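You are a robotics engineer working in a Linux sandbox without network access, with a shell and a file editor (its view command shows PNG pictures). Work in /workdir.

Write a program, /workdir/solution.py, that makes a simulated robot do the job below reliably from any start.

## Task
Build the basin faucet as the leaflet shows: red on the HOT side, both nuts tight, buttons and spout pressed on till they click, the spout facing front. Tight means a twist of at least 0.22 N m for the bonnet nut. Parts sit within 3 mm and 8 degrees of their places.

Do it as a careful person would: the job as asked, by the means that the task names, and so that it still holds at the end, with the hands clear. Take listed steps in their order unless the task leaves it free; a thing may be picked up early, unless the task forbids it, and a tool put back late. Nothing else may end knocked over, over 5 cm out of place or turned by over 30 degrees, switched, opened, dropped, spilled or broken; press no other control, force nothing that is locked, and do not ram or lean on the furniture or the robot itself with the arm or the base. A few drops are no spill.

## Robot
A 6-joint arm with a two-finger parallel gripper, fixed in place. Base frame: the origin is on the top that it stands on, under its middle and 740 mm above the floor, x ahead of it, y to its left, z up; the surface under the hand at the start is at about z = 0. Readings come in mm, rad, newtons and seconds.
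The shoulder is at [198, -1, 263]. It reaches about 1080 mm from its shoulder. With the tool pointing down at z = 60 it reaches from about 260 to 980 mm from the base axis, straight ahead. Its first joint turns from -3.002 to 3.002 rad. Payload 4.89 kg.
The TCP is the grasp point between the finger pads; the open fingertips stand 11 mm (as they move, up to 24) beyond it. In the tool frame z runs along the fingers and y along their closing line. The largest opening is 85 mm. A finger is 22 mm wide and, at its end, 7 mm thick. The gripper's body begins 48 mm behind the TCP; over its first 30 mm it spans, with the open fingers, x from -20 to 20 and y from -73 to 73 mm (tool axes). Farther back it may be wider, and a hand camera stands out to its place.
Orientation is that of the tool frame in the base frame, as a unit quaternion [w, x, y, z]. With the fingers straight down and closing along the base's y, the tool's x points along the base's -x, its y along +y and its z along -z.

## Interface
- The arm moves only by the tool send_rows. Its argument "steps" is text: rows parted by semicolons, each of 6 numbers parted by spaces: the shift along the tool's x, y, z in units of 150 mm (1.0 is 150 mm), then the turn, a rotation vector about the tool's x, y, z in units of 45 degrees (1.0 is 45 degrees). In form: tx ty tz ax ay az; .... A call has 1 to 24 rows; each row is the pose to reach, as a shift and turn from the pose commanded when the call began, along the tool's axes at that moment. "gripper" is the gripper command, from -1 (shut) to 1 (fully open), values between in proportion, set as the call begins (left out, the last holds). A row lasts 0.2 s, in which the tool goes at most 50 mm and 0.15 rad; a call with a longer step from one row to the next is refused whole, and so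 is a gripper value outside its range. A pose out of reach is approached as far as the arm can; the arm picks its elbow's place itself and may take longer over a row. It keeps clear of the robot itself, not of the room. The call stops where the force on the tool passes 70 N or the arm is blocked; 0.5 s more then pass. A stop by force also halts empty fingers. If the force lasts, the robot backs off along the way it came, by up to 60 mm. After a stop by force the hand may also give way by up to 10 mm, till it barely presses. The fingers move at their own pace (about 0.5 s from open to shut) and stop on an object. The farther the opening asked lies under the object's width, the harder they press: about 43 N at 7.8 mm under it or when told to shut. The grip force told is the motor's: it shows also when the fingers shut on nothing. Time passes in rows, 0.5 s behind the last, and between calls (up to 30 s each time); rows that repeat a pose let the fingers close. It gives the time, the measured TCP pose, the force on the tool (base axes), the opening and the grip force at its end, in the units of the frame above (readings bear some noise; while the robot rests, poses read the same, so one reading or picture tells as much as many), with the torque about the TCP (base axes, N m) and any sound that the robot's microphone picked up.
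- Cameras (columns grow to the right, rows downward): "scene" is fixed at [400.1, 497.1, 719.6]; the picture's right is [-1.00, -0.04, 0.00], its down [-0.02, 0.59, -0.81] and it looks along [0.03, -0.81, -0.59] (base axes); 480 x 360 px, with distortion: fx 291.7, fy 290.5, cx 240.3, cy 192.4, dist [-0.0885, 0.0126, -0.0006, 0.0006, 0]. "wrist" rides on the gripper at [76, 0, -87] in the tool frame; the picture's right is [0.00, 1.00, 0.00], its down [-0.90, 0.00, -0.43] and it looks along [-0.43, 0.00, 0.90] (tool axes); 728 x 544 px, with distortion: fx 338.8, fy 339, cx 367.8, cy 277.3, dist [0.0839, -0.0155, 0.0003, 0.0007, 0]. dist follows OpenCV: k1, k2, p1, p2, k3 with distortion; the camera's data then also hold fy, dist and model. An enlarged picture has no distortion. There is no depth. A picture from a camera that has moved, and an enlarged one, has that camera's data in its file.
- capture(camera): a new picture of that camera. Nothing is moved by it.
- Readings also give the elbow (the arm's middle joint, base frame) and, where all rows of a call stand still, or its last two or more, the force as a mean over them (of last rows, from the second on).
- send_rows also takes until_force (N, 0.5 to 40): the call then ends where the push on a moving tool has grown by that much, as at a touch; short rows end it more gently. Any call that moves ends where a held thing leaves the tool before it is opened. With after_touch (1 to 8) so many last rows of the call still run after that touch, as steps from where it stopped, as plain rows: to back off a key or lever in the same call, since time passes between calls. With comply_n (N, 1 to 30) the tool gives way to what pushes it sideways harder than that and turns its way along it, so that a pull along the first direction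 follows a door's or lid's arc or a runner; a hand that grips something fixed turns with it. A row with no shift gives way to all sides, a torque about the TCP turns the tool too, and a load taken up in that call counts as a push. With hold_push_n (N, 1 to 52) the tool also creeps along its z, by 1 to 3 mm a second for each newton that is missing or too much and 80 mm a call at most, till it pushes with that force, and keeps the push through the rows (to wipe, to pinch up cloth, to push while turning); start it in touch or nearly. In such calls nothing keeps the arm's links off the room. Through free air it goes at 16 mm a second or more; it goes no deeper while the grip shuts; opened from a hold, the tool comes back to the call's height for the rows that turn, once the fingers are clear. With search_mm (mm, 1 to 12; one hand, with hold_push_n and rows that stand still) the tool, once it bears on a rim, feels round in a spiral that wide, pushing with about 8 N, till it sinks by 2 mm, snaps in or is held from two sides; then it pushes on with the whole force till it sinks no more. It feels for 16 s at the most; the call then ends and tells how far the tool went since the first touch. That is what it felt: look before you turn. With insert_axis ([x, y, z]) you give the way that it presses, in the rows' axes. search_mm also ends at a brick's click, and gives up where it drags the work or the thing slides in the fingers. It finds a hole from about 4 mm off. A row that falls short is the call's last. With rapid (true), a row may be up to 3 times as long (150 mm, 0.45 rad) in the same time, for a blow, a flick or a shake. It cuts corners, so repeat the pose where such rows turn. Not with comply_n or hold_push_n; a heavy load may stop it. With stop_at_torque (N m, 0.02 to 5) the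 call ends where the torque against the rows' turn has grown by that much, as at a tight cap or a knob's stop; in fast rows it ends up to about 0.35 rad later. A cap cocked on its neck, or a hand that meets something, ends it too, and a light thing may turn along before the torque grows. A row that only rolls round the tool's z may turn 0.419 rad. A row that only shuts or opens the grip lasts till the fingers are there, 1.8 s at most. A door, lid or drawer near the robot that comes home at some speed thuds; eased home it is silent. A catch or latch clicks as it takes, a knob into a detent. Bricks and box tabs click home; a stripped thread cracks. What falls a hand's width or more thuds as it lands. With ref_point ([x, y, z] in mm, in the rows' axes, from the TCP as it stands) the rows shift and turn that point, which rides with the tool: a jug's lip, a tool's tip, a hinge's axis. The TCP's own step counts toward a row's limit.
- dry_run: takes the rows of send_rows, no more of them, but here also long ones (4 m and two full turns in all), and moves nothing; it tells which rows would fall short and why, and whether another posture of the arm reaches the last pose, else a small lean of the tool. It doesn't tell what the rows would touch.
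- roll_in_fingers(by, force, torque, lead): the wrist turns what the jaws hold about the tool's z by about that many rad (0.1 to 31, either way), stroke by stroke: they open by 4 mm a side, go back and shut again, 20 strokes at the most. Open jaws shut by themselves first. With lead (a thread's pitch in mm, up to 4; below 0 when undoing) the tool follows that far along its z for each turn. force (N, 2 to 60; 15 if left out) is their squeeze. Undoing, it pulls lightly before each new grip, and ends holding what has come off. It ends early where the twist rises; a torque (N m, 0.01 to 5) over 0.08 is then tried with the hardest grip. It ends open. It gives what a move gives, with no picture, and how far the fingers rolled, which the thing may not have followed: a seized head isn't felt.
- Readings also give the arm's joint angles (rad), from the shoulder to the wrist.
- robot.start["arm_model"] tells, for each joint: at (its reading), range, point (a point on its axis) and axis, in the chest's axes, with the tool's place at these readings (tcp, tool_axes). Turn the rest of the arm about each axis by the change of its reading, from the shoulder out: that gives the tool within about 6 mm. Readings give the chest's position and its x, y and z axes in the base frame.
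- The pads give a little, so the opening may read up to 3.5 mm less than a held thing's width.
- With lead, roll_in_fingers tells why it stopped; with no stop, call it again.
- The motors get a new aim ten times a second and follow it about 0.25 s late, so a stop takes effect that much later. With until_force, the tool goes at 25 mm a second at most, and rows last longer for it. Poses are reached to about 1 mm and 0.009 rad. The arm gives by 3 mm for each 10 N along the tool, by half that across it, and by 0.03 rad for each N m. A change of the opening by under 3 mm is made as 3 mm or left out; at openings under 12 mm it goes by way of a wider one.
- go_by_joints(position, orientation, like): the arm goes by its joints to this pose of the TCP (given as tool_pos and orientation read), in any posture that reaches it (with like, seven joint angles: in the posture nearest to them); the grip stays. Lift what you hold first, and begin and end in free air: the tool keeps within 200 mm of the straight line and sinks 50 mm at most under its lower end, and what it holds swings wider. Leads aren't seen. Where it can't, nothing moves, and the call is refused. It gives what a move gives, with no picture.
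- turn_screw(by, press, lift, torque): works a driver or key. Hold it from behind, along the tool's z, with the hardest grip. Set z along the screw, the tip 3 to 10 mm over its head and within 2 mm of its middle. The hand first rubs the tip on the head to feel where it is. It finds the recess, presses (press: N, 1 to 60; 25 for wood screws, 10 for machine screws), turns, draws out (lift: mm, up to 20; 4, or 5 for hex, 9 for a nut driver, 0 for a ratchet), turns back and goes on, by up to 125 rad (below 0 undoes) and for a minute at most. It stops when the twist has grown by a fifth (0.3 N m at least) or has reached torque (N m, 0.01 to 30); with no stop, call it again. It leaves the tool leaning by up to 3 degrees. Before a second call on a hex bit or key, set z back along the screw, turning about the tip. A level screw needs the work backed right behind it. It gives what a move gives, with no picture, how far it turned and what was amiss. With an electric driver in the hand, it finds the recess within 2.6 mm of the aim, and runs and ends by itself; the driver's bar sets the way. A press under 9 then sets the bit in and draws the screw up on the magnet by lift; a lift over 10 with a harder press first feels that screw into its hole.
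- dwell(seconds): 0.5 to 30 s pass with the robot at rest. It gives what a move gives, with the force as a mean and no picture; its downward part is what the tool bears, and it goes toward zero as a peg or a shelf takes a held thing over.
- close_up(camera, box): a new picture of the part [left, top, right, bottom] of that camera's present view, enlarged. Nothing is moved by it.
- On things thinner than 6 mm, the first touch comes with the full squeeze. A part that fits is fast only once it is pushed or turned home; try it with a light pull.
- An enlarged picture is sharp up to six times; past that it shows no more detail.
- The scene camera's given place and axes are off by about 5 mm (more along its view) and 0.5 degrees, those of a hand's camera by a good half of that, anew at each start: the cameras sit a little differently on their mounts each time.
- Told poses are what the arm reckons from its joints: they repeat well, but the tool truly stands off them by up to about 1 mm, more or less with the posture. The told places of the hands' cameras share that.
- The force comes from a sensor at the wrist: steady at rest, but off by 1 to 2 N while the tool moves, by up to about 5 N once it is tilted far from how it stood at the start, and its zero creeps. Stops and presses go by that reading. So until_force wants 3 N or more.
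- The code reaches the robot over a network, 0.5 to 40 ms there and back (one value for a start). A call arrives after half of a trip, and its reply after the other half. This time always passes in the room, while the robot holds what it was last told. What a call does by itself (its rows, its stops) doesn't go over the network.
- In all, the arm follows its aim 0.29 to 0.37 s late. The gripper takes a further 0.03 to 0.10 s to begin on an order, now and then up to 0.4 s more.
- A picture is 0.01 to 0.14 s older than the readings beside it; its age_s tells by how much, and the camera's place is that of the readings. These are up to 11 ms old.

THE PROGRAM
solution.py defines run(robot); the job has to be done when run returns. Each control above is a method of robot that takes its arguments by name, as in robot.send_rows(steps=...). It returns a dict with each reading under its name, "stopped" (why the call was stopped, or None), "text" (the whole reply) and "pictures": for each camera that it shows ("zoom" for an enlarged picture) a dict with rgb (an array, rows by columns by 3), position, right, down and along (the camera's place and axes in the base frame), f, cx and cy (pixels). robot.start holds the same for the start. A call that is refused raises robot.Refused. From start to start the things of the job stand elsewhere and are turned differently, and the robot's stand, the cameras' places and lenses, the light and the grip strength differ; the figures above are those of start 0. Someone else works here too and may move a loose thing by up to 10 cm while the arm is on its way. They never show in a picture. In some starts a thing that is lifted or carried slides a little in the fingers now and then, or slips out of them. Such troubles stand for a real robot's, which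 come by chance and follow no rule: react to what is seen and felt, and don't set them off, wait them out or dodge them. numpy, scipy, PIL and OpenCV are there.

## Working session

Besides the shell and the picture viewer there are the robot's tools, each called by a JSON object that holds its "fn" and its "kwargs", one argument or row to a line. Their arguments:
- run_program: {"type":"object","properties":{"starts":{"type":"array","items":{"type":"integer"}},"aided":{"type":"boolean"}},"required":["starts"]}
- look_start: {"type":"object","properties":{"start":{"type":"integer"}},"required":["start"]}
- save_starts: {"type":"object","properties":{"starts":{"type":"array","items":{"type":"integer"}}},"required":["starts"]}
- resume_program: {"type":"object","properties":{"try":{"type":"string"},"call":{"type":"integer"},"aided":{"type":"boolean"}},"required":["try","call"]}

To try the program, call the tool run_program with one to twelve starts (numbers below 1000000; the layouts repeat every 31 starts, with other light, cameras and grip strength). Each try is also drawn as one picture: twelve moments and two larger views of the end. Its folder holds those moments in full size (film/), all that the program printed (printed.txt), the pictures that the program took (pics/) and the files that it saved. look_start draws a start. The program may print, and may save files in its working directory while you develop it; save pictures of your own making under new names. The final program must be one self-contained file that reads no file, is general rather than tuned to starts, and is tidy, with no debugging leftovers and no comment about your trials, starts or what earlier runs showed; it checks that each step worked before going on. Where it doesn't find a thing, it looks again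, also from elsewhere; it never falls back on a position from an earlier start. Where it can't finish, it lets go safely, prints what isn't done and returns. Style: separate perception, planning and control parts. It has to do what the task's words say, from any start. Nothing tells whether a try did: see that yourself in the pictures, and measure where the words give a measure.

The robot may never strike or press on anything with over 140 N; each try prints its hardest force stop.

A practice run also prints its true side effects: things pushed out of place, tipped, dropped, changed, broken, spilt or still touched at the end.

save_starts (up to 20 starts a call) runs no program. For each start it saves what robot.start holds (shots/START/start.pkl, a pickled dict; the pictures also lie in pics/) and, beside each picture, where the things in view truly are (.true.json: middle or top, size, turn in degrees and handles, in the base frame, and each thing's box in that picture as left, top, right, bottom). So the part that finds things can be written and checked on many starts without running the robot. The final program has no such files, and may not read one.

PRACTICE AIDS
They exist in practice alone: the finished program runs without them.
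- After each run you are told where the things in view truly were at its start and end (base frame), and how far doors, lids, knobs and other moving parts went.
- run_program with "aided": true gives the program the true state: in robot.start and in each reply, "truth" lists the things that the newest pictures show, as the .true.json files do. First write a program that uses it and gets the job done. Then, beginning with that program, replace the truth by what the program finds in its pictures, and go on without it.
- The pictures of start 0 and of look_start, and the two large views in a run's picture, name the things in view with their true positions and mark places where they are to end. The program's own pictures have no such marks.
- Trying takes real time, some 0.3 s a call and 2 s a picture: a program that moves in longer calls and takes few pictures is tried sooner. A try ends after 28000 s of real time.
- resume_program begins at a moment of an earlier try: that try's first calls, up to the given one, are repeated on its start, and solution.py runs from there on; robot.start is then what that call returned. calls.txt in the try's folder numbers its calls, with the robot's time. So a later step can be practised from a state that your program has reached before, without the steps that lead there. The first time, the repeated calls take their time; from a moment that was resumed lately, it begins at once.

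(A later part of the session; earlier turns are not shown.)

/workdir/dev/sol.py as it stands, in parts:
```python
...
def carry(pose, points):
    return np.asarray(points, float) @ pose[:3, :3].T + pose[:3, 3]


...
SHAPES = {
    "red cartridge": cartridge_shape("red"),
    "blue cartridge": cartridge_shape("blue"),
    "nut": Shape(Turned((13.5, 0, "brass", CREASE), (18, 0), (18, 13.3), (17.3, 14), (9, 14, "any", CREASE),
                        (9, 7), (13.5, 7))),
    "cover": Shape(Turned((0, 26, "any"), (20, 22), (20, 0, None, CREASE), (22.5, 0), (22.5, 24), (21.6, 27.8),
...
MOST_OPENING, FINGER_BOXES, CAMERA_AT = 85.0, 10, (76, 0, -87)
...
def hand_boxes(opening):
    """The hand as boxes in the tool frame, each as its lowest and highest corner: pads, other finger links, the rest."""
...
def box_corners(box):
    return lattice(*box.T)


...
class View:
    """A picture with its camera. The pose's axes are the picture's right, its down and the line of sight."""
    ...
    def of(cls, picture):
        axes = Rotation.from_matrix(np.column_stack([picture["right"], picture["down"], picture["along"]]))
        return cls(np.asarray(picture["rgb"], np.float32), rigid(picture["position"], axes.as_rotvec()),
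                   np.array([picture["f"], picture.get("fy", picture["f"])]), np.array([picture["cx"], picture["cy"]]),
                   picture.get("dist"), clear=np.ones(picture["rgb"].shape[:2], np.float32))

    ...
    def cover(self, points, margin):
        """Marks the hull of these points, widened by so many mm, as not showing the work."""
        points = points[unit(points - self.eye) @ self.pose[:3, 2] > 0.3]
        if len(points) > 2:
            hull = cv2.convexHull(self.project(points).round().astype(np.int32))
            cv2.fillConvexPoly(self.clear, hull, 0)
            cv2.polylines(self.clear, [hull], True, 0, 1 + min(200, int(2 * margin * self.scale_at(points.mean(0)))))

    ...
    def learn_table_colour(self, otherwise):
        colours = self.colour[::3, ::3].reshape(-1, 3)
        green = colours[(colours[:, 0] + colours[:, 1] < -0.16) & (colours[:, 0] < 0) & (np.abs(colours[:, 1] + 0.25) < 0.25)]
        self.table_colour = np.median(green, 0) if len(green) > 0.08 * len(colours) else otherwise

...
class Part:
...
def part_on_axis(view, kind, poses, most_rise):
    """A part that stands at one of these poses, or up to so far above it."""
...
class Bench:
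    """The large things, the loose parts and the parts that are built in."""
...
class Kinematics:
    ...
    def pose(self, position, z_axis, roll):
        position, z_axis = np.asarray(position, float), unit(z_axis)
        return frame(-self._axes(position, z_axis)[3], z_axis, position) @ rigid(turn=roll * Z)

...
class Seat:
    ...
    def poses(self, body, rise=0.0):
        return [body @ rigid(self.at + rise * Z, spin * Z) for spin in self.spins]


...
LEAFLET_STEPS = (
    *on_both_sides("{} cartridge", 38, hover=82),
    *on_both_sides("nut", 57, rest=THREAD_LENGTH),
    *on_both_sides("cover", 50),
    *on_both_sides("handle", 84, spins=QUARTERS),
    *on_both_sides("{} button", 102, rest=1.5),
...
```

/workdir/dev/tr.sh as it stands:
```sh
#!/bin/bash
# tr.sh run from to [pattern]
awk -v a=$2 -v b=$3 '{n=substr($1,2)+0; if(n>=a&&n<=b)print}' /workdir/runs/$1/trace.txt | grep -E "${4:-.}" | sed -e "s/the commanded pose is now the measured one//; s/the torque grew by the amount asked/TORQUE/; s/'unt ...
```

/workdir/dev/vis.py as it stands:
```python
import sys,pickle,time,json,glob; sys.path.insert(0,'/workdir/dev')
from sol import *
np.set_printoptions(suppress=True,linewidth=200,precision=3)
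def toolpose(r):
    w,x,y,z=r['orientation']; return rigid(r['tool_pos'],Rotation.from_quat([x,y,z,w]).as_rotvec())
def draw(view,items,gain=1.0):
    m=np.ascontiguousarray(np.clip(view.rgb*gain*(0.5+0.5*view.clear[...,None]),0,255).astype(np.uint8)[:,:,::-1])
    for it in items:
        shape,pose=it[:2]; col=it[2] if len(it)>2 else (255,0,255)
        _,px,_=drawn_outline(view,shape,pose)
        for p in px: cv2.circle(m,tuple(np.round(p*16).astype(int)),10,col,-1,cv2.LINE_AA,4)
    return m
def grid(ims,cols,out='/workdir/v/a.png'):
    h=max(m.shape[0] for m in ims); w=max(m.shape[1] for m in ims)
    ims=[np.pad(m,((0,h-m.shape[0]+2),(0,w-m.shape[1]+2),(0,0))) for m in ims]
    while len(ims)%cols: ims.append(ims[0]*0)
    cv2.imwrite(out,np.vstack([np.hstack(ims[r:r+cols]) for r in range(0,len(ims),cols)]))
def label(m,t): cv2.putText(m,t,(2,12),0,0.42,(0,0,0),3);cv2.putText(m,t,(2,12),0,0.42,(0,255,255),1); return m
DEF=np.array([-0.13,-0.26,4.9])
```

```bash
cd /workdir && W=190 dev/tr.sh 017_start18 304 362 | grep -v "send 2" | grep -v pinpoint
```

```text
[305 453s] bench cover[341 176]0.72, red but[312 63]0.72
[306 453s] grasps cover@[341.4 176. 0.2] lean0.0 q0.72 cover on the HOT side -> [Grasp(c14.0 o63 w45 fit0 tilt12 [-2.7 -0. 25.62]), Grasp(c14.0 o63 w45 fit0 tilt12 [-2.7 -0. 25.62]), Grasp(c
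[309 460s] truth [(' cover', (343.2, 174.3), 0.0, 0, 97.0)]
[311 464s] send 13 {uf: 6} [338.5 177.7 25.7] j6 -2.292 F [-0.7, -0.9, 1.5] Mz 0.05 w 62.9 g 0.0 
[312 466s] send 1 {g: -1.0} [338.5 177.7 26. ] j6 -2.292 F [-0.4, -0.8, 1.7] Mz 0.03 w 44.4 g 49.9 
[313 466s] truth [(' cover', (343.2, 174.3), 0.0, 1, 96.0)]
[313 466s] fit_in_hand -> cover@[340.6 175.6 0.1] lean0.1 q0.76 
[313 466s] measure_load -> 0.62 
[316 472s] truth [(' cover', (83.1, -242.3), 20.0, 0, 66.0)]
[316 472s] fit_in_hand -> cover@[ 80.8 -240.6 19.7] lean0.3 q0.47 
[316 472s] fit_slipped -> cover@[ 78.3 -236.2 21.9] lean12.8 q0.41 
[316 472s] measure_load -> 0.52 
[318 475s] bring cover on the HOT side -> Placing(c11.3 o63 seat0 [ 80. -240. -0.]) 
[319 477s] send 7 {uf: 4} [ 79.1 -236.8 25.7] j6 -2.299 F [-0.2, -0.6, 1.2] Mz 0.02 w 44.4 g 49.4 stopped in row 7: touch
[320 478s] send 1 {g: 0.48} [ 79.1 -236.8 25.7] j6 -2.299 F [-0.2, -0.1, 0.7] Mz 0.01 w 63.1 g 0.0 
[323 481s] truth [(' cover', (82.4, -241.6), 0.0, 0, 66.0)]
[323 481s] bench cover[ 80 -240]0.90, handle[ -9 -122]0.79, cover[ 203 -177]0.67
[324 481s] truth [(' cover', (82.4, -241.6), 0.0, 0, 66.0)]
[324 481s] grasps cover@[ 80.6 -239.7 -0.1] lean0.3 q0.90 cover on the HOT side -> [Grasp(c1.5 o63 w45 fit1 tilt0 [ 0. 0. 25.9]), Grasp(c1.5 o63 w45 fit1 tilt0 [ 0. 0. 25.9]), Grasp(c1.5 o63
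[327 484s] truth [(' cover', (82.4, -241.6), 0.0, 0, 66.0)]
[329 489s] send 13 {uf: 6} [ 80.2 -239.5 26.3] j6 -2.351 F [0.0, -0.5, 0.3] Mz 0.02 w 63.1 g 0.1 
[330 491s] send 1 {g: -1.0} [ 80.2 -239.5 26.5] j6 -2.356 F [0.0, -1.0, 0.8] Mz 0.02 w 44.4 g 49.2 
[331 491s] truth [(' cover', (81.7, -242.3), 0.0, 0, 65.0)]
[331 491s] fit_in_hand -> cover@[ 79.4 -239.9 -0.1] lean0.3 q0.63 
[331 491s] measure_load -> 1.09 
[334 496s] truth [('tridge', (-50.8, -0.5), 38.0, 0, 178.0), (' cover', (-48.8, 0.2), 127.0, 1, 95.0), ('et nut', (-50.8, -0.6), 57.0, 0, -29.0)]
[334 496s] fit_in_hand -> cover@[-51.5 0.8 127.3] lean0.5 q0.55 
[334 496s] measure_load -> 0.33 
[336 499s] bring cover on the HOT side -> Placing(c1.1 o63 seat1 [-52. 0. 50.]) 
[338 521s] send 3 {'hold_push_n': 12, 'search_mm': 2} [-51.8 -0.8 75.9] j6 -2.449 F [1.8, 5.9, 8.3] Mz -0.1 w 43.5 g 47.4 the tool went since the first touch: [-0.5, -0.7, -0.4]
[340 524s] send 1 {g: 0.48} [-52. -1. 75.8] j6 -2.452 F [-0.1, -0.3, 0.6] Mz -0.03 w 63.6 g 0.2 
[342 525s] truth [('tridge', (-50.8, -0.5), 38.0, 0, 178.0), (' cover', (-50.1, -1.3), 50.0, 0, 92.0), ('et nut', (-50.8, -0.6), 57.0, 0, -29.0)]
[342 525s] part_on_axis -> cover@[-52.5 -0.3 50.3] lean0.2 q0.61 
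[342 525s] build_in cover on the HOT side -> None (8.2s)
[344 531s] truth [(' cover', (203.6, -179.3), 0.0, 0, -16.0)]
[344 531s] bench handle[ -9 -122]0.71, cover[ 203 -178]0.64
[345 531s] truth [(' cover', (203.6, -179.3), 0.0, 0, -16.0)]
[345 531s] grasps cover@[ 203.2 -177.5 0.3] lean0.0 q0.64 cover on the COLD side -> [Grasp(c1.4 o63 w45 fit1 tilt0 [ 0. -0. 25.9]), Grasp(c1.5 o63 w45 fit1 tilt0 [ 0. 0. 25.9]), Grasp(c1.5 o
[348 534s] truth [(' cover', (203.6, -179.3), 0.0, 0, -16.0)]
[350 539s] send 13 {uf: 6} [ 202.9 -178.2 25.8] j6 -0.394 F [0.3, -1.2, 0.8] Mz 0.0 w 63.6 g 0.1 
[351 541s] send 1 {g: -1.0} [ 202.9 -178.2 26. ] j6 -0.394 F [0.4, -1.4, 0.9] Mz -0.01 w 43.5 g 49.4 
[352 541s] truth [(' cover', (203.6, -179.3), 0.0, 0, -16.0)]
[352 541s] fit_in_hand -> cover@[ 203.9 -177. 0.3] lean0.1 q0.84 
[352 541s] measure_load -> 0.75 
[355 546s] truth [('tridge', (53.1, -1.8), 38.0, 0, 25.0), (' cover', (52.3, -2.4), 127.0, 0, -15.0), ('et nut', (53.8, -1.1), 57.0, 0, -59.0)]
[355 546s] fit_in_hand -> cover@[ 51.9 -0.1 126.6] lean0.4 q0.63 
[355 546s] fit_slipped -> cover@[ 53.3 0. 127. ] lean11.6 q0.52 
[355 546s] measure_load -> 0.28 
[356 547s] bring cover on the COLD side -> Placing(c1.4 o63 seat1 [52. 0. 50.]) 
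[358 554s] send 1 {g: 0.48} [51.3 -1.1 75.6] j6 -0.126 F [-0.2, -0.9, 1.0] Mz 0.03 w 63.6 g 0.1 
[360 555s] truth [('tridge', (53.1, -1.8), 38.0, 0, 25.0), (' cover', (53.1, -1.8), 50.0, 0, -15.0), ('et nut', (53.8, -1.1), 57.0, 0, -59.0)]
[360 555s] part_on_axis -> cover@[51.8 -0.2 50.3] lean0.1 q0.61 
[360 555s] build_in cover on the COLD side -> None (3.3s)
[362 557s] truth [('handle', (-7.6, -123.8), 0.0, 0, -107.0)]
[362 557s] bench seal[-123 -79]0.83, handle[ -8 -122]0.76, seal[-119 -6]0.43 L90
```

```bash
cd /workdir && W=230 dev/tr.sh 017_start18 36 42; W=190 dev/tr.sh 017_start18 44 205 "stopped|pull_tight|part_on_axis|wrench|grasps|bring|truth.*nut" | cut -c1-170; W=190 dev/tr.sh 017_start18 500 540 | grep -v "send 2" | grep -v pinpoint
```

```text
[37 79s] truth [('tridge', (-50.9, -1.9), 82.0, 0, 178.0)]
[37 79s] fit_in_hand -> red cartridge@[-52.1 -0. 81.8] lean0.1 q0.88 
[37 79s] measure_load -> 0.57 
[38 80s] send 2 [-51.5 -0.1 137.7] j6 -1.141 F [0.5, 0.0, 0.5] Mz -0.01 w 16.8 g 50.1 
[38 80s] bring red cartridge on the HOT side -> Placing(c0.2 o35 seat1 [-52. 0. 38.]) 
[39 82s] send 13 {uf: 5} [-51.2 0.4 117.6] j6 -1.141 F [0.9, -0.1, 0.0] Mz -0.02 w 16.8 g 49.6 stopped in row 8: touch
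[40 85s] send 3 {'hold_push_n': 12, 'search_mm': 2} [-50.9 0.9 93.6] j6 -1.14 F [-0.1, 0.4, 0.9] Mz 0.02 w 16.8 g 49.8 the tool went since the first touch: [0.6, 0.2, -23.6] | stopped in row 3: it sank and bears again, or is held 
[41 86s] send 2 {uf: 12} [-50.9 0.9 93.6] j6 -1.14 F [-2.4, 2.3, 9.2] Mz 0.01 w 16.8 g 49.6 
[42 88s] send 1 {g: -0.18} [-50.9 0.9 93.6] j6 -1.14 F [0.1, 0.4, 0.5] Mz 0.02 w 35.1 g 0.1 
[44 89s] part_on_axis -> red cartridge@[-51.5 0.6 38.8] lean0.1 q0.65 
[47 91s] grasps blue cartridge@[-126.9 -129.5 -0. ] lean0.0 q0.70 blue cartridge on the COLD side -> [Grasp(c0.3 o35 w17 fit1 tilt0 [ 0. 0. 55.54]), Grasp(c0.3 o35 w17 fi
[58 107s] bring blue cartridge on the COLD side -> Placing(c0.4 o35 seat1 [52. 0. 38.]) 
[59 110s] send 13 {uf: 5} [52.7 -0.2 93.1] j6 -1.166 F [0.1, -0.7, 0.7] Mz 0.0 w 16.8 g 50.0 stopped in row 13: touch
[62 113s] part_on_axis -> blue cartridge@[52.2 0.3 38.2] lean0.2 q0.68 
[64 116s] truth [('et nut', (-210.2, -55.7), 0.0, 0, -12.0)]
[65 116s] truth [('et nut', (-210.2, -55.7), 0.0, 0, -12.0)]
[65 116s] grasps nut@[-211.1 -54. -0.1] lean0.0 q0.81 nut on the HOT side -> [Grasp(c1.4 o54 w36 fit1 tilt0 [ 0. 0. 25.15]), Grasp(c1.4 o54 w36 fit1 tilt0 [ 0. 0. 25.15])
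[68 119s] truth [('et nut', (-210.2, -55.7), 0.0, 0, -12.0)]
[72 124s] truth [('et nut', (-210.2, -55.7), 0.0, 0, -13.0)]
[75 129s] truth [('tridge', (-50.1, -1.3), 38.0, 0, 178.0), ('et nut', (-51.6, -2.6), 127.0, 0, -28.0)]
[76 130s] bring nut on the HOT side -> Placing(c0.3 o54 seat1 [-52. 0. 61.5]) 
[77 134s] send 19 {uf: 5} [-51.4 0.2 86.6] j6 -0.874 F [0.9, 0.0, 1.5] Mz 0.03 w 34.9 g 50.4 stopped in row 19: touch
[80 137s] truth [('tridge', (-50.8, -0.5), 38.0, 0, 178.0), ('et nut', (-50.8, -0.5), 62.0, 0, -29.0)]
[80 137s] part_on_axis -> nut@[-51.7 1.1 61.7] lean0.1 q0.61 
[80 137s] wrench_arc [ 536.44 -166.26 86.89] 47 -> [-0.90, 1.60] 
[121 210s] send 9 {'stop_at_torque': 0.12} [-51.2 0.1 82.8] j6 -0.269 F [-1.3, -0.3, 0.2] Mz -0.02 w 35.6 g 18.9 stopped in row 4: TORQUE; 
[129 219s] pull_tight 1.75 -> 0.06 
[134 225s] send 9 {'stop_at_torque': 0.12} [-50.9 0.9 83. ] j6 -0.82 F [-0.5, 0.3, 0.8] Mz -0.04 w 35.6 g 19.1 stopped in row 2: TORQUE; 
[143 234s] pull_tight 1.75 -> 0.14 
[148 240s] send 9 {'stop_at_torque': 0.12} [-51.6 0.5 82.9] j6 -0.791 F [-1.1, -0.9, 0.6] Mz 0.01 w 35.1 g 17.0 stopped in row 2: TORQUE; 
[156 248s] pull_tight 1.75 -> 0.04 
[161 254s] send 9 {'stop_at_torque': 0.12} [-50.8 0.8 81.9] j6 -0.693 F [0.9, 0.4, 0.8] Mz -0.02 w 34.9 g 18.6 stopped in row 3: TORQUE; 
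[172 266s] pull_tight 1.75 -> 0.49 
[175 268s] truth [('tridge', (-50.8, -0.5), 38.0, 0, 178.0), ('et nut', (-50.8, -0.6), 57.0, 0, -29.0)]
[175 268s] part_on_axis -> nut@[-52.2 0.5 58.7] lean0.1 q0.63 
[177 271s] truth [('et nut', (-276.0, -68.8), 0.0, 0, -67.0)]
[178 271s] truth [('et nut', (-276.0, -68.8), 0.0, 0, -67.0)]
[178 271s] grasps nut@[-276.7 -66.8 -0.2] lean0.0 q0.82 nut on the COLD side -> [Grasp(c15.3 o54 w36 fit0 tilt12 [-7.46 -0. 25.75]), Grasp(c15.3 o54 w36 fit0 tilt12 [-1.4
[181 278s] truth [('et nut', (-276.0, -68.8), 0.0, 0, -67.0)]
[185 284s] truth [('et nut', (-276.0, -67.4), 0.0, 0, -67.0)]
[188 289s] truth [('et nut', (-80.3, -240.8), 21.0, 0, -96.0)]
[189 290s] bring nut on the COLD side -> Placing(c11.6 o54 seat0 [ -80. -240. 0.]) 
[190 292s] send 7 {uf: 4} [ -82.2 -239.1 26.3] j6 0.133 F [0.7, -0.9, 0.4] Mz 0.01 w 35.6 g 49.9 stopped in row 7: touch
[194 297s] truth [('et nut', (-80.9, -240.1), 0.0, 0, -96.0)]
[195 297s] truth [('et nut', (-80.9, -240.1), 0.0, 0, -96.0)]
[195 297s] grasps nut@[ -80.7 -239.1 -0.5] lean0.1 q0.90 nut on the COLD side -> [Grasp(c1.6 o54 w36 fit1 tilt0 [ 0. -0. 25.15]), Grasp(c1.7 o54 w36 fit1 tilt0 [ 0. -0. 2
[198 299s] truth [('et nut', (-80.9, -240.1), 0.0, 0, -96.0)]
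[202 305s] truth [('et nut', (-80.2, -239.4), 0.0, 0, -96.0)]
[205 310s] truth [('tridge', (53.8, -1.1), 38.0, 0, 25.0), ('et nut', (50.2, -0.3), 127.0, 0, -65.0)]
[501 763s] truth [('t seal', (-0.7, -7.2), 67.0, 24, 130.0)]
[501 763s] fit_in_hand -> spout@[ 0.3 -5.7 126.8] lean0.6 q0.57 
[501 763s] measure_load -> 2.37 
[503 765s] bring spout -> Placing(c0.3 o34 seat1 [-0. -6. 59.]) 
[504 768s] send 19 {uf: 5} [ -1.7 -9.9 203.6] j6 1.717 F [0.2, -1.4, -0.8] Mz -0.01 w 16.0 g 49.4 stopped in row 13: touch
[505 776s] send 3 {'hold_push_n': 12, 'search_mm': 2} [ 2.1 -9.4 179.2] j6 1.714 F [-0.7, -0.3, 1.5] Mz 0.0 w 16.0 g 49.8 the tool went since the first touch: [2.1, -1.5, -23.8] | stopped in
[506 777s] send 3 {uf: 12} [ 2.4 -9.5 178.9] j6 1.714 F [-2.8, 0.7, 12.9] Mz 0.0 w 16.0 g 50.3 
[507 779s] send 12 {uf: 12} [ 1.5 -10.2 177.8] j6 1.712 F [-4.0, 0.7, 0.0] Mz 0.04 w 16.0 g 49.7 heard: snap | stopped in row 4: touch
[508 780s] send 1 {g: -0.2} [ 1.6 -10.3 177.7] j6 1.71 F [0.0, -0.6, 0.8] Mz 0.0 w 34.0 g 0.1 
[510 782s] truth [('t seal', (0.8, -7.2), 50.0, 0, 133.0)]
[510 782s] part_on_axis -> spout@[ 0.5 -6. 59. ] lean0.2 q0.56 
[510 782s] build_in spout -> None (6.5s)
[512 787s] truth [('ft rod', (-323.6, 44.6), 4.0, 2, -60.0)]
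[512 787s] part_on_rack -> rod@[-324.4 44. 3.7] lean1.8 q0.52 
[512 787s] bench rod[-323 45]0.47, seal[-119 -6]0.23 L90
[513 787s] truth [('ft rod', (-323.6, 44.6), 4.0, 2, -60.0)]
[515 791s] truth [('ft rod', (-323.6, 44.6), 4.0, 2, -60.0)]
[517 794s] truth [('ft rod', (-323.6, 44.6), 4.0, 2, -60.0)]
[517 794s] fit_freely -> rod@[-326.6 44.8 5.8] lean2.2 q0.59 
[517 794s] grasps rod@[-326.6 44.8 5.8] lean2.2 q0.47 lift rod -> [Grasp(c3.1 o31 w13 fit1 tilt0 [ 0. 0. 119.63]), Grasp(c3.1 o31 w13 fit1 tilt0 [ 0. 0. 119.63]), Grasp(c3.1 o31 w13 fit1 til
[520 796s] truth [('ft rod', (-323.6, 44.6), 4.0, 2, -60.0)]
[522 800s] send 11 {uf: 6} [-322.3 46.3 125.7] j6 2.883 F [-0.3, -0.7, 0.5] Mz 0.0 w 31.2 g 0.1 
[523 801s] send 1 {g: -1.0} [-322.3 46.5 125.6] j6 2.883 F [0.0, -1.0, 0.8] Mz -0.01 w 12.7 g 50.2 
[524 801s] truth [('ft rod', (-323.6, 44.6), 4.0, 2, -60.0)]
[524 801s] fit_in_hand -> rod@[-327.3 43.7 5.9] lean2.9 q0.80 
[524 801s] measure_load -> 2.84 
[528 812s] truth [('ft rod', (1.5, 17.6), 125.0, 1, 165.0)]
[528 812s] fit_in_hand -> rod@[ -0.4 17.5 127.2] lean0.5 q0.87 
[528 812s] measure_load -> 0.87 
[529 813s] bring lift rod -> Placing(c3.0 o31 seat1 [ 0. 18. 28.]) 
[531 820s] send 3 {uf: 5} [ 0.2 18. 149.8] j6 -1.379 F [-0.2, -0.5, 1.3] Mz 0.0 w 12.7 g 50.1 stopped in row 3: touch
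[532 821s] send 1 {g: -0.27} [ 0.2 18. 149.8] j6 -1.379 F [-0.3, -0.5, 0.7] Mz 0.0 w 31.2 g 0.1 
[534 822s] truth [('ft rod', (3.0, 20.4), 27.0, 4, 165.0)]
[534 822s] part_on_axis -> rod@[ 1. 18.4 29.3] lean0.2 q0.36 
[534 822s] build_in lift rod -> None (2.2s)
```

```bash
cd /workdir && W=150 dev/tr.sh 017_start18 116 174 "send" | sed -e 's/send //' | cut -c1-125 | awk 'NR%1==0' | head -60;  W=200 dev/tr.sh 017_start18 473 482
```

```text
[116 203s] 9 {'stop_at_torque': 0.12} [-51.8 -0.1 83.2] j6 1.599 F [-4.9, -4.3, 1.2] Mz 0.03 w 34.9 g 19.0 
[117 204s] 1 {g: 0.11} [-51.8 -0.1 83.2] j6 1.599 F [0.4, -0.3, 0.1] Mz -0.01 w 47.2 g 0.0 
[119 208s] 2 [-51.8 2.1 82.9] j6 -0.895 F [0.0, -0.7, 0.2] Mz 0.0 w 47.2 g 0.0 
[120 209s] 1 {g: -0.22} [-50.8 1.6 83.4] j6 -0.902 F [1.7, -3.0, 2.0] Mz -0.03 w 35.6 g 18.6 
[121 210s] 9 {'stop_at_torque': 0.12} [-51.2 0.1 82.8] j6 -0.269 F [-1.3, -0.3, 0.2] Mz -0.02 w 35.6 g 18.9 stopped in row 4:
[122 212s] 1 {g: -1.0} [-51.2 0.1 82.8] j6 -0.271 F [-2.7, 2.2, 1.2] Mz -0.01 w 35.6 g 47.6 
[123 212s] 2 [-51.2 0.1 82.8] j6 -0.232 F [-2.5, 2.5, 0.5] Mz 0.02 w 35.6 g 47.6 
[124 214s] 2 [-51.1 0. 82.8] j6 -0.19 F [-2.5, 3.0, -0.3] Mz 0.02 w 35.6 g 47.2 
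[125 215s] 2 [-51.1 0. 82.8] j6 -0.155 F [-2.1, 1.8, 0.5] Mz 0.02 w 35.6 g 47.2 
[126 216s] 2 [-51.1 0. 82.8] j6 -0.11 F [-1.7, 2.7, 0.3] Mz 0.06 w 35.6 g 47.2 
[127 217s] 2 [-50.9 0. 82.8] j6 -0.077 F [-1.8, 0.7, 0.5] Mz -0.01 w 35.6 g 46.6 
[128 218s] 2 [-50.6 0. 82.8] j6 -0.03 F [0.2, -1.2, 0.3] Mz -0.08 w 35.1 g 45.9 
[129 219s] 2 [-50.7 0. 82.8] j6 -0.045 F [0.6, 0.4, -0.2] Mz -0.03 w 35.1 g 45.2 
[130 220s] 1 {g: 0.11} [-50.6 -0.1 82.8] j6 -0.054 F [0.5, -1.0, 0.4] Mz -0.01 w 47.2 g 0.1 
[132 223s] 2 [-50.5 0.9 82.8] j6 -0.904 F [-0.1, 0.6, 0.2] Mz 0.0 w 47.2 g 0.1 
[133 224s] 1 {g: -0.22} [-51. 1. 82.9] j6 -0.904 F [-0.1, 0.0, 0.7] Mz 0.06 w 35.6 g 18.5 
[134 225s] 9 {'stop_at_torque': 0.12} [-50.9 0.9 83. ] j6 -0.82 F [-0.5, 0.3, 0.8] Mz -0.04 w 35.6 g 19.1 stopped in row 2: T
[135 226s] 1 {g: -1.0} [-50.9 0.9 83.1] j6 -0.822 F [-0.9, 0.7, 0.7] Mz 0.0 w 35.6 g 47.6 
[136 227s] 2 [-50.9 0.9 83.1] j6 -0.787 F [1.1, -1.7, 0.1] Mz -0.03 w 35.6 g 46.8 
[137 228s] 2 [-50.8 0.9 83.1] j6 -0.744 F [0.3, -0.2, 0.3] Mz 0.03 w 35.6 g 47.4 
[138 229s] 2 [-50.7 0.9 83.1] j6 -0.707 F [0.7, 0.2, 0.7] Mz 0.02 w 35.6 g 47.0 
[139 230s] 2 [-50.6 0.8 83.1] j6 -0.665 F [0.7, -0.2, 0.3] Mz 0.03 w 35.6 g 47.4 
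[140 231s] 2 [-50.6 0.8 83. ] j6 -0.628 F [0.7, 0.5, -0.3] Mz 0.1 w 35.6 g 47.1 
[141 232s] 2 [-50.6 0.7 83. ] j6 -0.59 F [-0.2, -1.0, 0.0] Mz 0.14 w 35.6 g 46.8 
[142 233s] 2 [-50.4 0.7 83. ] j6 -0.545 F [0.7, -0.9, -0.3] Mz 0.02 w 35.1 g 46.5 
[143 234s] 2 [-50.5 0.8 83. ] j6 -0.562 F [0.2, -0.1, 0.5] Mz -0.09 w 35.1 g 45.6 
[144 236s] 1 {g: 0.11} [-50.4 0.7 82.9] j6 -0.562 F [0.6, -1.0, 0.0] Mz -0.01 w 47.2 g 0.1 
[145 237s] 2 [-50.4 0.7 82.9] j6 -0.901 F [-0.1, 0.0, 0.1] Mz 0.0 w 47.2 g 0.0 
[146 238s] 2 [-51.7 1.1 83. ] j6 -0.899 F [-0.1, -0.1, 0.1] Mz 0.0 w 47.2 g 0.0 
[147 239s] 1 {g: -0.22} [-51.3 1.1 82.8] j6 -0.906 F [3.0, -2.8, 0.6] Mz 0.05 w 35.6 g 18.3 
[148 240s] 9 {'stop_at_torque': 0.12} [-51.6 0.5 82.9] j6 -0.791 F [-1.1, -0.9, 0.6] Mz 0.01 w 35.1 g 17.0 stopped in row 2: 
[149 241s] 1 {g: -1.0} [-51.7 0.4 83. ] j6 -0.826 F [0.3, 0.2, 0.5] Mz -0.01 w 35.1 g 46.6 
[150 242s] 2 [-51.6 0.5 83. ] j6 -0.791 F [0.4, 0.1, 0.4] Mz 0.03 w 35.1 g 46.6 
[151 243s] 2 [-51.6 0.5 83. ] j6 -0.752 F [0.5, -0.8, -0.2] Mz 0.03 w 35.1 g 46.7 
[152 244s] 2 [-51.6 0.6 83. ] j6 -0.707 F [-1.2, -3.5, -0.4] Mz 0.03 w 35.1 g 46.6 
[153 245s] 2 [-51.3 0.3 82.8] j6 -0.672 F [0.3, -0.4, 0.3] Mz 0.01 w 35.1 g 46.4 
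[154 246s] 2 [-51.3 0.3 82.8] j6 -0.627 F [0.1, -0.4, 0.4] Mz 0.0 w 34.9 g 46.6 
[155 247s] 2 [-51.3 0.3 82.8] j6 -0.592 F [0.6, -0.6, -0.1] Mz 0.04 w 34.9 g 46.3 
[156 248s] 2 [-51.3 0.3 82.8] j6 -0.607 F [0.8, -0.4, 0.2] Mz -0.03 w 34.9 g 46.8 
[157 250s] 1 {g: 0.11} [-51.3 0.3 82.7] j6 -0.607 F [0.7, -0.4, 0.1] Mz 0.0 w 47.2 g 0.0 
[158 251s] 2 [-51.2 0.9 82.7] j6 -0.899 F [0.1, 0.1, -0.4] Mz 0.0 w 47.2 g 0.0 
[159 252s] 2 [-51.1 0.9 81.5] j6 -0.906 F [0.0, -0.7, -0.7] Mz 0.0 w 47.2 g 0.0 
[160 253s] 1 {g: -0.22} [-51.1 0.9 81.8] j6 -0.906 F [-0.1, -0.1, -0.4] Mz 0.01 w 36.0 g 18.7 
[161 254s] 9 {'stop_at_torque': 0.12} [-50.8 0.8 81.9] j6 -0.693 F [0.9, 0.4, 0.8] Mz -0.02 w 34.9 g 18.6 stopped in row 3: T
[162 255s] 1 {g: -1.0} [-50.8 0.8 82. ] j6 -0.698 F [0.1, -0.8, 0.3] Mz -0.02 w 34.9 g 47.8 
[163 256s] 2 [-50.8 0.8 81.9] j6 -0.661 F [-0.4, -0.2, 0.0] Mz 0.04 w 34.9 g 47.2 
[164 257s] 2 [-50.7 0.7 81.9] j6 -0.618 F [0.6, -0.1, 0.6] Mz 0.02 w 34.9 g 48.0 
[165 258s] 2 [-50.6 0.6 81.9] j6 -0.583 F [0.2, -1.0, 0.2] Mz 0.04 w 34.9 g 47.6 
[166 259s] 2 [-50.6 0.6 81.9] j6 -0.541 F [-0.2, -0.9, 0.4] Mz 0.02 w 34.9 g 47.8 
[167 260s] 2 [-50.5 0.8 82.4] j6 -0.503 F [1.0, 1.0, 0.5] Mz 0.07 w 34.9 g 47.9 
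[168 261s] 2 [-50.5 0.8 82.3] j6 -0.463 F [0.6, 0.2, 0.8] Mz 0.21 w 34.9 g 47.7 
[169 262s] 2 [-50.4 0.7 82.3] j6 -0.424 F [0.8, -0.9, 0.7] Mz 0.11 w 34.9 g 47.9 
[170 264s] 2 [-50.4 0.6 82.2] j6 -0.387 F [0.8, -0.2, 0.6] Mz 0.28 w 34.9 g 48.3 
[171 265s] 2 [-50.4 0.6 82.2] j6 -0.354 F [0.4, -0.9, -0.2] Mz 0.49 w 34.9 g 47.7 
[172 266s] 2 [-50.4 0.6 82.2] j6 -0.356 F [-0.1, -0.5, 0.0] Mz -0.28 w 34.9 g 47.7 
[173 267s] 1 {g: 0.11} [-50.4 0.6 82.2] j6 -0.358 F [-0.1, -0.3, -0.3] Mz 0.01 w 46.8 g 0.1 
[473 712s] truth [('t seal', (0.7, -7.1), 127.0, 0, 125.0)]
[473 712s] fit_in_hand -> seal@[ 0.9 -6.1 127. ] lean0.5 q0.59 
[473 712s] measure_load -> 0.24 
[474 713s] send 2 [ 1. -6.1 152.9] j6 -0.105 F [-0.4, -0.9, -0.2] Mz -0.02 w 21.1 g 2.9 
[475 714s] send 2 [ -0.7 -6. 153. ] j6 -0.105 F [0.1, -1.2, 0.0] Mz -0.01 w 21.1 g 3.2 
[475 714s] bring spout seal -> Placing(c1.1 o43 seat1 [ 0. -6. 55.]) 
[476 718s] send 20 {uf: 5} [ -0.1 -6.2 101.4] j6 -0.105 F [0.5, -0.8, 0.1] Mz -0.01 w 24.4 g 49.8 stopped in row 16: touch
[477 720s] send 7 {uf: 12} [-0.3 -6. 95.5] j6 -0.105 F [0.2, -0.6, 0.4] Mz 0.0 w 24.4 g 10.9 stopped in row 5: touch
[478 721s] send 5 {uf: 12} [ 0.8 -6.1 84.4] j6 -0.103 F [0.6, -1.9, 8.2] Mz -0.03 w 23.9 g 9.6 
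[479 722s] send 2 {uf: 12} [ 0.5 -6. 80.5] j6 -0.103 F [0.1, -1.8, 8.7] Mz 0.0 w 23.9 g 8.8 
[480 724s] send 1 {g: 0.01} [ 0.5 -6. 80.5] j6 -0.105 F [0.0, -1.0, 1.0] Mz 0.02 w 43.3 g 0.0 
[482 725s] truth [('t seal', (-0.7, -7.2), 67.0, 24, 130.0)]
[482 725s] part_on_axis -> seal@[ 0.6 -5.5 53.5] lean0.0 q0.18 
[482 725s] build_in spout seal -> None (2.2s)
```

```bash
cd /workdir && W=170 dev/tr.sh 017_start7 383 393 "send|seal"; echo; W=170 dev/tr.sh 017_start10 335 368 "send|seal"|grep -v -E "send 2|pinpoint|bench"; echo;  W=170 dev/tr.sh 017_start18 468 470 "send|seal"
```

```text
[383 578s] send 8 {uf: 6} [-330.5 -175.1 26.1] j6 0.115 F [0.4, -0.5, -1.2] Mz -0.02 w 43.2 g 0.0 
[384 578s] send 1 {g: -0.47} [-330.5 -175.2 26.3] j6 0.115 F [0.4, -0.8, -0.8] Mz -0.02 w 22.7 g 1.9 
[385 578s] truth [('t seal', (-331.3, -175.3), 0.0, 0, 175.0)]
[385 578s] fit_in_hand -> seal@[-331. -175.4 0.1] lean0.1 q0.79 
[388 585s] truth [('t seal', (-0.5, -4.8), 127.0, 0, 175.0)]
[388 585s] fit_in_hand -> seal@[ -0.3 -5.6 126.5] lean0.2 q0.75 
[389 586s] send 2 [ 0.5 -5.7 152.8] j6 -0.305 F [1.1, 0.8, -0.6] Mz -0.02 w 22.7 g 1.3 
[389 586s] bring spout seal -> Placing(c1.0 o43 seat1 [ 0. -6. 55.]) 
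[390 590s] send 19 {uf: 5} [ 0.7 -6.2 81.6] j6 -0.305 F [0.5, 0.3, 0.1] Mz -0.02 w 24.0 g 5.5 
[391 591s] send 1 {g: 0.01} [ 0.7 -6.2 81.6] j6 -0.305 F [0.5, 0.5, 0.1] Mz -0.02 w 42.9 g 0.1 
[393 592s] truth [('t seal', (-0.6, -5.9), 50.0, 0, -178.0)]
[393 592s] part_on_axis -> seal@[ 0.5 -5.8 50.3] lean0.1 q0.54 
[393 592s] build_in spout seal -> None (1.7s)

[335 508s] send 8 {uf: 6} [-362.2 248.3 27.9] j6 -0.424 F [-0.3, -0.4, -1.3] Mz 0.03 w 42.8 g 0.1 
[336 509s] send 1 {g: -0.47} [-362.2 248.4 28.2] j6 -0.424 F [-0.3, -0.3, -1.2] Mz 0.02 w 21.8 g 2.7 
[337 509s] truth [('t seal', (-365.7, 249.3), 0.0, 0, -125.0)]
[337 509s] fit_in_hand -> seal@[-366.2 250.1 -0.2] lean0.1 q0.70 
[340 516s] truth [('t seal', (-158.8, -200.7), 21.0, 0, -111.0)]
[340 516s] fit_in_hand -> seal@[-159.6 -199.9 21.1] lean0.4 q0.56 
[340 516s] fit_slipped -> seal@[-162.5 -200.1 19.3] lean0.1 q0.69 
[341 518s] bring spout seal -> Placing(c11.9 o43 seat0 [-160. -200. 0.]) 
[342 520s] send 8 {uf: 4} [-153. -200.8 28. ] j6 -0.326 F [-0.3, -0.3, -0.6] Mz 0.03 w 21.8 g 3.0 stopped in row 8: touch
[343 521s] send 1 {g: 0.01} [-153. -200.8 27.9] j6 -0.326 F [-0.2, -0.4, -1.0] Mz 0.04 w 43.5 g 0.1 
[346 524s] truth [('t seal', (-155.8, -200.8), 0.0, 0, -110.0)]
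[347 524s] truth [('t seal', (-155.8, -200.8), 0.0, 0, -110.0)]
[349 529s] truth [('t seal', (-155.8, -200.8), 0.0, 0, -110.0)]
[351 534s] truth [('t seal', (-155.8, -200.8), 0.0, 0, -110.0)]
[351 534s] fit_freely -> seal@[-156.7 -199.9 1.6] lean0.2 q0.74 
[351 534s] grasps seal@[-156.7 -199.9 1.6] lean0.2 q0.90 spout seal -> [Grasp(c1.6 o43 w25 fit1 tilt0 [ 0. -0. 26.36]), Grasp(c1.7 o43 w25 fit1 tilt0 [ 0. -0. 26.36]), Gr
[354 536s] truth [('t seal', (-155.8, -200.8), 0.0, 0, -110.0)]
[356 540s] send 8 {uf: 6} [-157.1 -200. 28.5] j6 -1.602 F [0.2, 0.1, 0.0] Mz 0.01 w 43.5 g 0.0 
[357 541s] send 1 {g: -0.47} [-157. -200. 28.4] j6 -1.602 F [0.0, 0.3, 0.1] Mz 0.01 w 23.1 g 0.9 
[358 541s] truth [('t seal', (-156.8, -200.8), 0.0, 0, -111.0)]
[358 541s] fit_in_hand -> seal@[-157.2 -199.4 1.6] lean0.2 q0.63 
[361 547s] truth [('t seal', (0.2, -6.7), 125.0, 1, 174.0)]
[361 547s] fit_in_hand -> seal@[ 0.5 -6.3 127.2] lean0.4 q0.63 
[363 549s] bring spout seal -> Placing(c0.8 o43 seat1 [ 0. -6. 55.]) 
[365 554s] send 5 {uf: 12} [-1.5 -6.7 82.2] j6 -0.717 F [0.4, -0.4, 0.2] Mz -0.01 w 24.5 g 4.3 
[366 556s] send 1 {g: 0.01} [-1.4 -6.6 82.2] j6 -0.719 F [0.2, 0.2, -0.2] Mz 0.01 w 42.8 g 0.0 
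[368 557s] truth [('t seal', (0.2, -6.8), 50.0, 0, 166.0)]
[368 557s] part_on_axis -> seal@[-0.4 -5.7 50.2] lean0.1 q0.35 
[368 557s] build_in spout seal -> None (5.0s)

[468 706s] send 8 {uf: 6} [-121.8 -78.3 25.7] j6 -0.241 F [-0.2, -0.6, 0.7] Mz 0.02 w 42.8 g 0.0 
[469 708s] send 1 {g: -0.47} [-121.8 -78.3 25.9] j6 -0.241 F [-0.1, -0.4, 1.4] Mz 0.02 w 21.1 g 3.2 
[470 708s] truth [('t seal', (-121.9, -79.4), 0.0, 0, 125.0)]
[470 708s] fit_in_hand -> seal@[-122.1 -78.3 -0. ] lean0.0 q0.66 
```

```bash
cd /workdir && cat > dev/lg.py <<'E'
from vis import *
def load(run): return pickle.load(open(f'/workdir/runs/{run}/log.pkl','rb'))
def view_of(e):
    p=dict(e['pic']); p['rgb']=cv2.imdecode(e['jpg'],1)
    v=View.of(p); v.pose=v.pose@e['mount']; v.learn_table_colour(e['table'])
    for box in hand_boxes(round(e['opening']))[:FINGER_BOXES]: v.cover(carry(e['tool'],box_corners(box)),0.5 if p.get('dist') is None else 2)
    return v
def bench_of(e):
    b=e['bench']; B=Bench(b['body']); B.rack=b['rack']; B.leaflet=b['leaflet']
    B.loose=[Part(*p) for p in b['loose']]; B.fitted=[Part(*p) for p in b['fitted']]; return B
def entry(L,n): return next(e for e in L if e['n']==n)
def calls(run,word):
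    return [int(l.split()[0][1:]) for l in open(f'/workdir/runs/{run}/trace.txt') if word in l]
E
cat > dev/t4.py <<'E'
from lg import *
ims=[]
for run in sys.argv[1:]:
    L=load(run); out=[]
    for n in calls(run,'part_on_axis'):
        e=entry(L,n); B=bench_of(e); k=len(B.fitted); v=view_of(e)
        s=LEAFLET_STEPS[k]
        p=part_on_axis(v,s.kind,s.poses(B.body)[:1],8)
        row=f"{s.kind[:8]} {p.score:.2f} {p.pose[2,3]-s.at[2]:.1f}"
        nxt=k+2 if k<8 else k+1 if k in(10,11) else None
        if nxt:
            t=LEAFLET_STEPS[nxt]; q=part_on_axis(v,t.kind,t.poses(B.body)[:1],8); row+=f" (no {t.kind[:8]} {q.score:.2f})"
        out.append(row)
        if s.kind in('seal','rod'): ims.append(cv2.resize(label(draw(v,[(p.shape,p.pose)]),row),None,fx=0.55,fy=0.55,interpolation=cv2.INTER_AREA))
    print(run,'; '.join(out))
grid(ims,3)
E
cd dev && python3 t4.py 017_start7 017_start10 017_start18
```

```text
017_start7 red cart 0.67 0.7 (no nut 0.17); blue car 0.63 1.6 (no nut 0.16); nut 0.63 6.0 (no cover 0.06); nut 0.64 0.2 (no cover 0.09); nut 0.65 5.8 (no cover 0.14); nut 0.65 1.8 (no cover 0.12); cover 0.69 -0.1 (no handle 0.08); cover 0.62 -0.0 (no handle 0.10); handle 0.71 1.8 (no red butt 0.01); handle 0.65 0.4 (no blue but 0.01); red butt 0.91 -0.1; red butt 0.93 -0.2; blue but 0.97 -0.0; blue but 0.98 -0.1; seal 0.54 0.3 (no spout 0.17); spout 0.64 0.4 (no rod 0.19); rod 0.28 -0.3
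017_start10 red cart 0.69 0.1 (no nut 0.14); blue car 0.65 0.7 (no nut 0.16); nut 0.58 5.8 (no cover 0.05); nut 0.62 0.3 (no cover 0.07); nut 0.62 5.8 (no cover 0.10); nut 0.65 1.7 (no cover 0.12); cover 0.71 -0.2 (no handle 0.10); cover 0.63 -0.4 (no handle 0.12); handle 0.71 1.1 (no red butt 0.02); handle 0.66 0.4 (no blue but 0.02); red butt 0.91 -0.3; blue but 0.96 0.0; blue but 0.93 -0.1; seal 0.35 0.2 (no spout 0.13); spout 0.49 0.8 (no rod 0.22); rod 0.25 3.5
017_start18 red cart 0.65 0.8 (no nut 0.14); blue car 0.68 0.2 (no nut 0.18); nut 0.61 4.7 (no cover 0.08); nut 0.63 1.8 (no cover 0.11); nut 0.62 6.0 (no cover 0.07); nut 0.61 2.0 (no cover 0.07); cover 0.61 0.3 (no handle 0.09); cover 0.61 0.3 (no handle 0.09); handle 0.67 1.4 (no red butt 0.02); handle 0.66 1.7 (no blue but 0.02); red butt 0.94 1.7; red butt 0.97 0.3; blue but 0.91 1.9; blue but 0.94 -0.6; seal 0.18 3.5 (no spout 0.24); spout 0.56 -0.0 (no rod 0.22); rod 0.36 1.3
```

View /workdir/v/a.png

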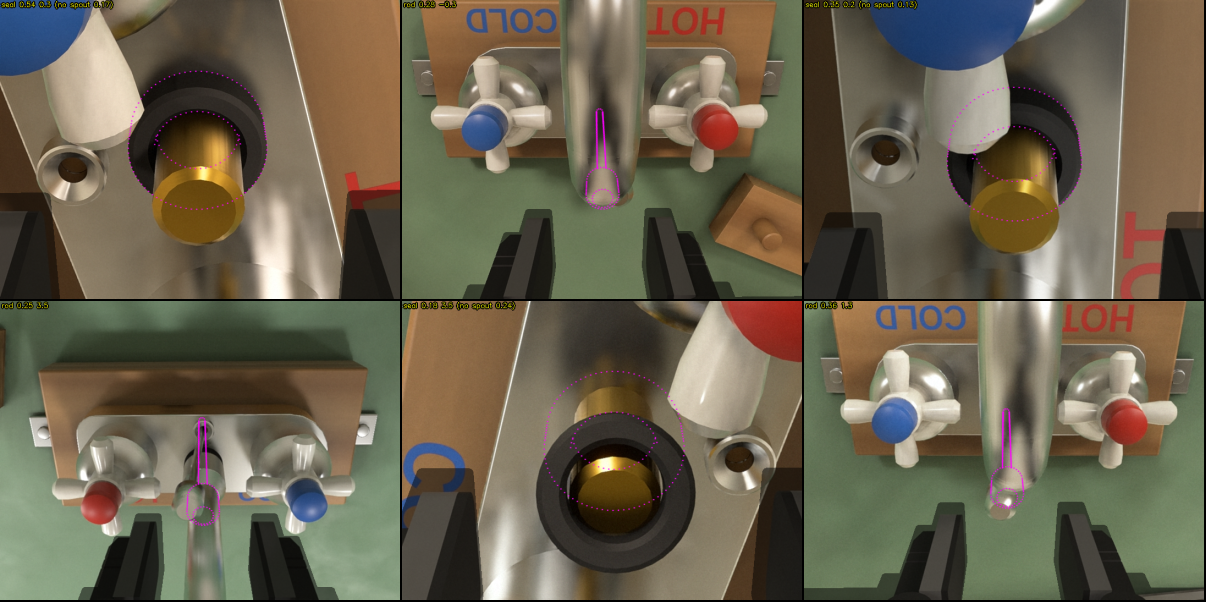

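```bash
cd /workdir && W=170 dev/tr.sh 017_start18 198 212 | grep -v bench; cat > dev/t5.py <<'E'
from lg import *
run=sys.argv[1]; L=load(run); ims=[]
for n in map(int,sys.argv[2:]):
    e=entry(L,n); v=view_of(e); items=[]
    if e['load']: items=[(SHAPES[e['load'][0]],e['tool']@e['load'][1])]
    ims.append(cv2.resize(label(draw(v,items),str(n)),None,fx=0.6,fy=0.6,interpolation=cv2.INTER_AREA))
grid(ims,3)
E
cd dev; python3 t5.py 017_start18 198 202 205
```

```text
[198 299s] truth [('et nut', (-80.9, -240.1), 0.0, 0, -96.0)]
[198 299s] pinpoint -> nut@[ -80.1 -239.4 -0.5] lean0.1 q0.68 
[199 300s] send 2 [ -80.8 -238.9 63.5] j6 0.143 F [0.4, -0.7, 0.8] Mz 0.02 w 54.5 g 0.0 
[200 303s] send 9 {uf: 6} [ -80.5 -239. 24.3] j6 0.143 F [0.7, -0.3, 1.0] Mz 0.02 w 54.5 g 0.1 
[201 305s] send 1 {g: -1.0} [ -80.5 -239. 24.3] j6 0.143 F [0.7, -0.5, 1.1] Mz 0.02 w 35.6 g 49.7 
[202 305s] truth [('et nut', (-80.2, -239.4), 0.0, 0, -96.0)]
[202 305s] fit_in_hand -> nut@[ -79.4 -238.9 -0.5] lean0.2 q0.56 
[202 305s] measure_load -> 1.08 
[205 310s] truth [('tridge', (53.8, -1.1), 38.0, 0, 25.0), ('et nut', (50.2, -0.3), 127.0, 0, -65.0)]
[205 310s] fit_in_hand -> nut@[ 51.7 0.9 126.5] lean0.1 q0.43 
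[205 310s] fit_slipped -> nut@[ 50.3 1.2 128.4] lean0.4 q0.81 
[205 310s] measure_load -> 3.35 
[206 312s] send 2 [ 51.8 0.2 150.3] j6 0.131 F [0.3, -0.5, -0.7] Mz 0.01 w 35.6 g 50.0 
[207 313s] send 2 [ 52.8 -0.9 149.8] j6 0.129 F [0.7, -0.7, -0.2] Mz 0.01 w 35.6 g 49.4 
[207 313s] bring nut on the COLD side -> Placing(c0.3 o54 seat1 [52. 0. 61.5]) 
[208 317s] send 19 {uf: 5} [52.7 -0.6 85.9] j6 0.129 F [0.0, 0.2, 1.8] Mz 0.0 w 35.1 g 47.7 stopped in row 19: touch
[209 318s] send 1 {g: 0.27} [52.7 -0.6 85.9] j6 0.129 F [-0.2, 0.1, 1.2] Mz 0.0 w 54.0 g 0.1 
[211 320s] truth [('tridge', (53.1, -1.8), 38.0, 0, 25.0), ('et nut', (53.8, -1.1), 62.0, 0, -62.0)]
[211 320s] part_on_axis -> nut@[52.1 0.2 63.1] lean0.2 q0.62 
[211 320s] wrench_arc [ 609.71 -239.97 88.18] 47 -> [-1.30, 1.20] 
```

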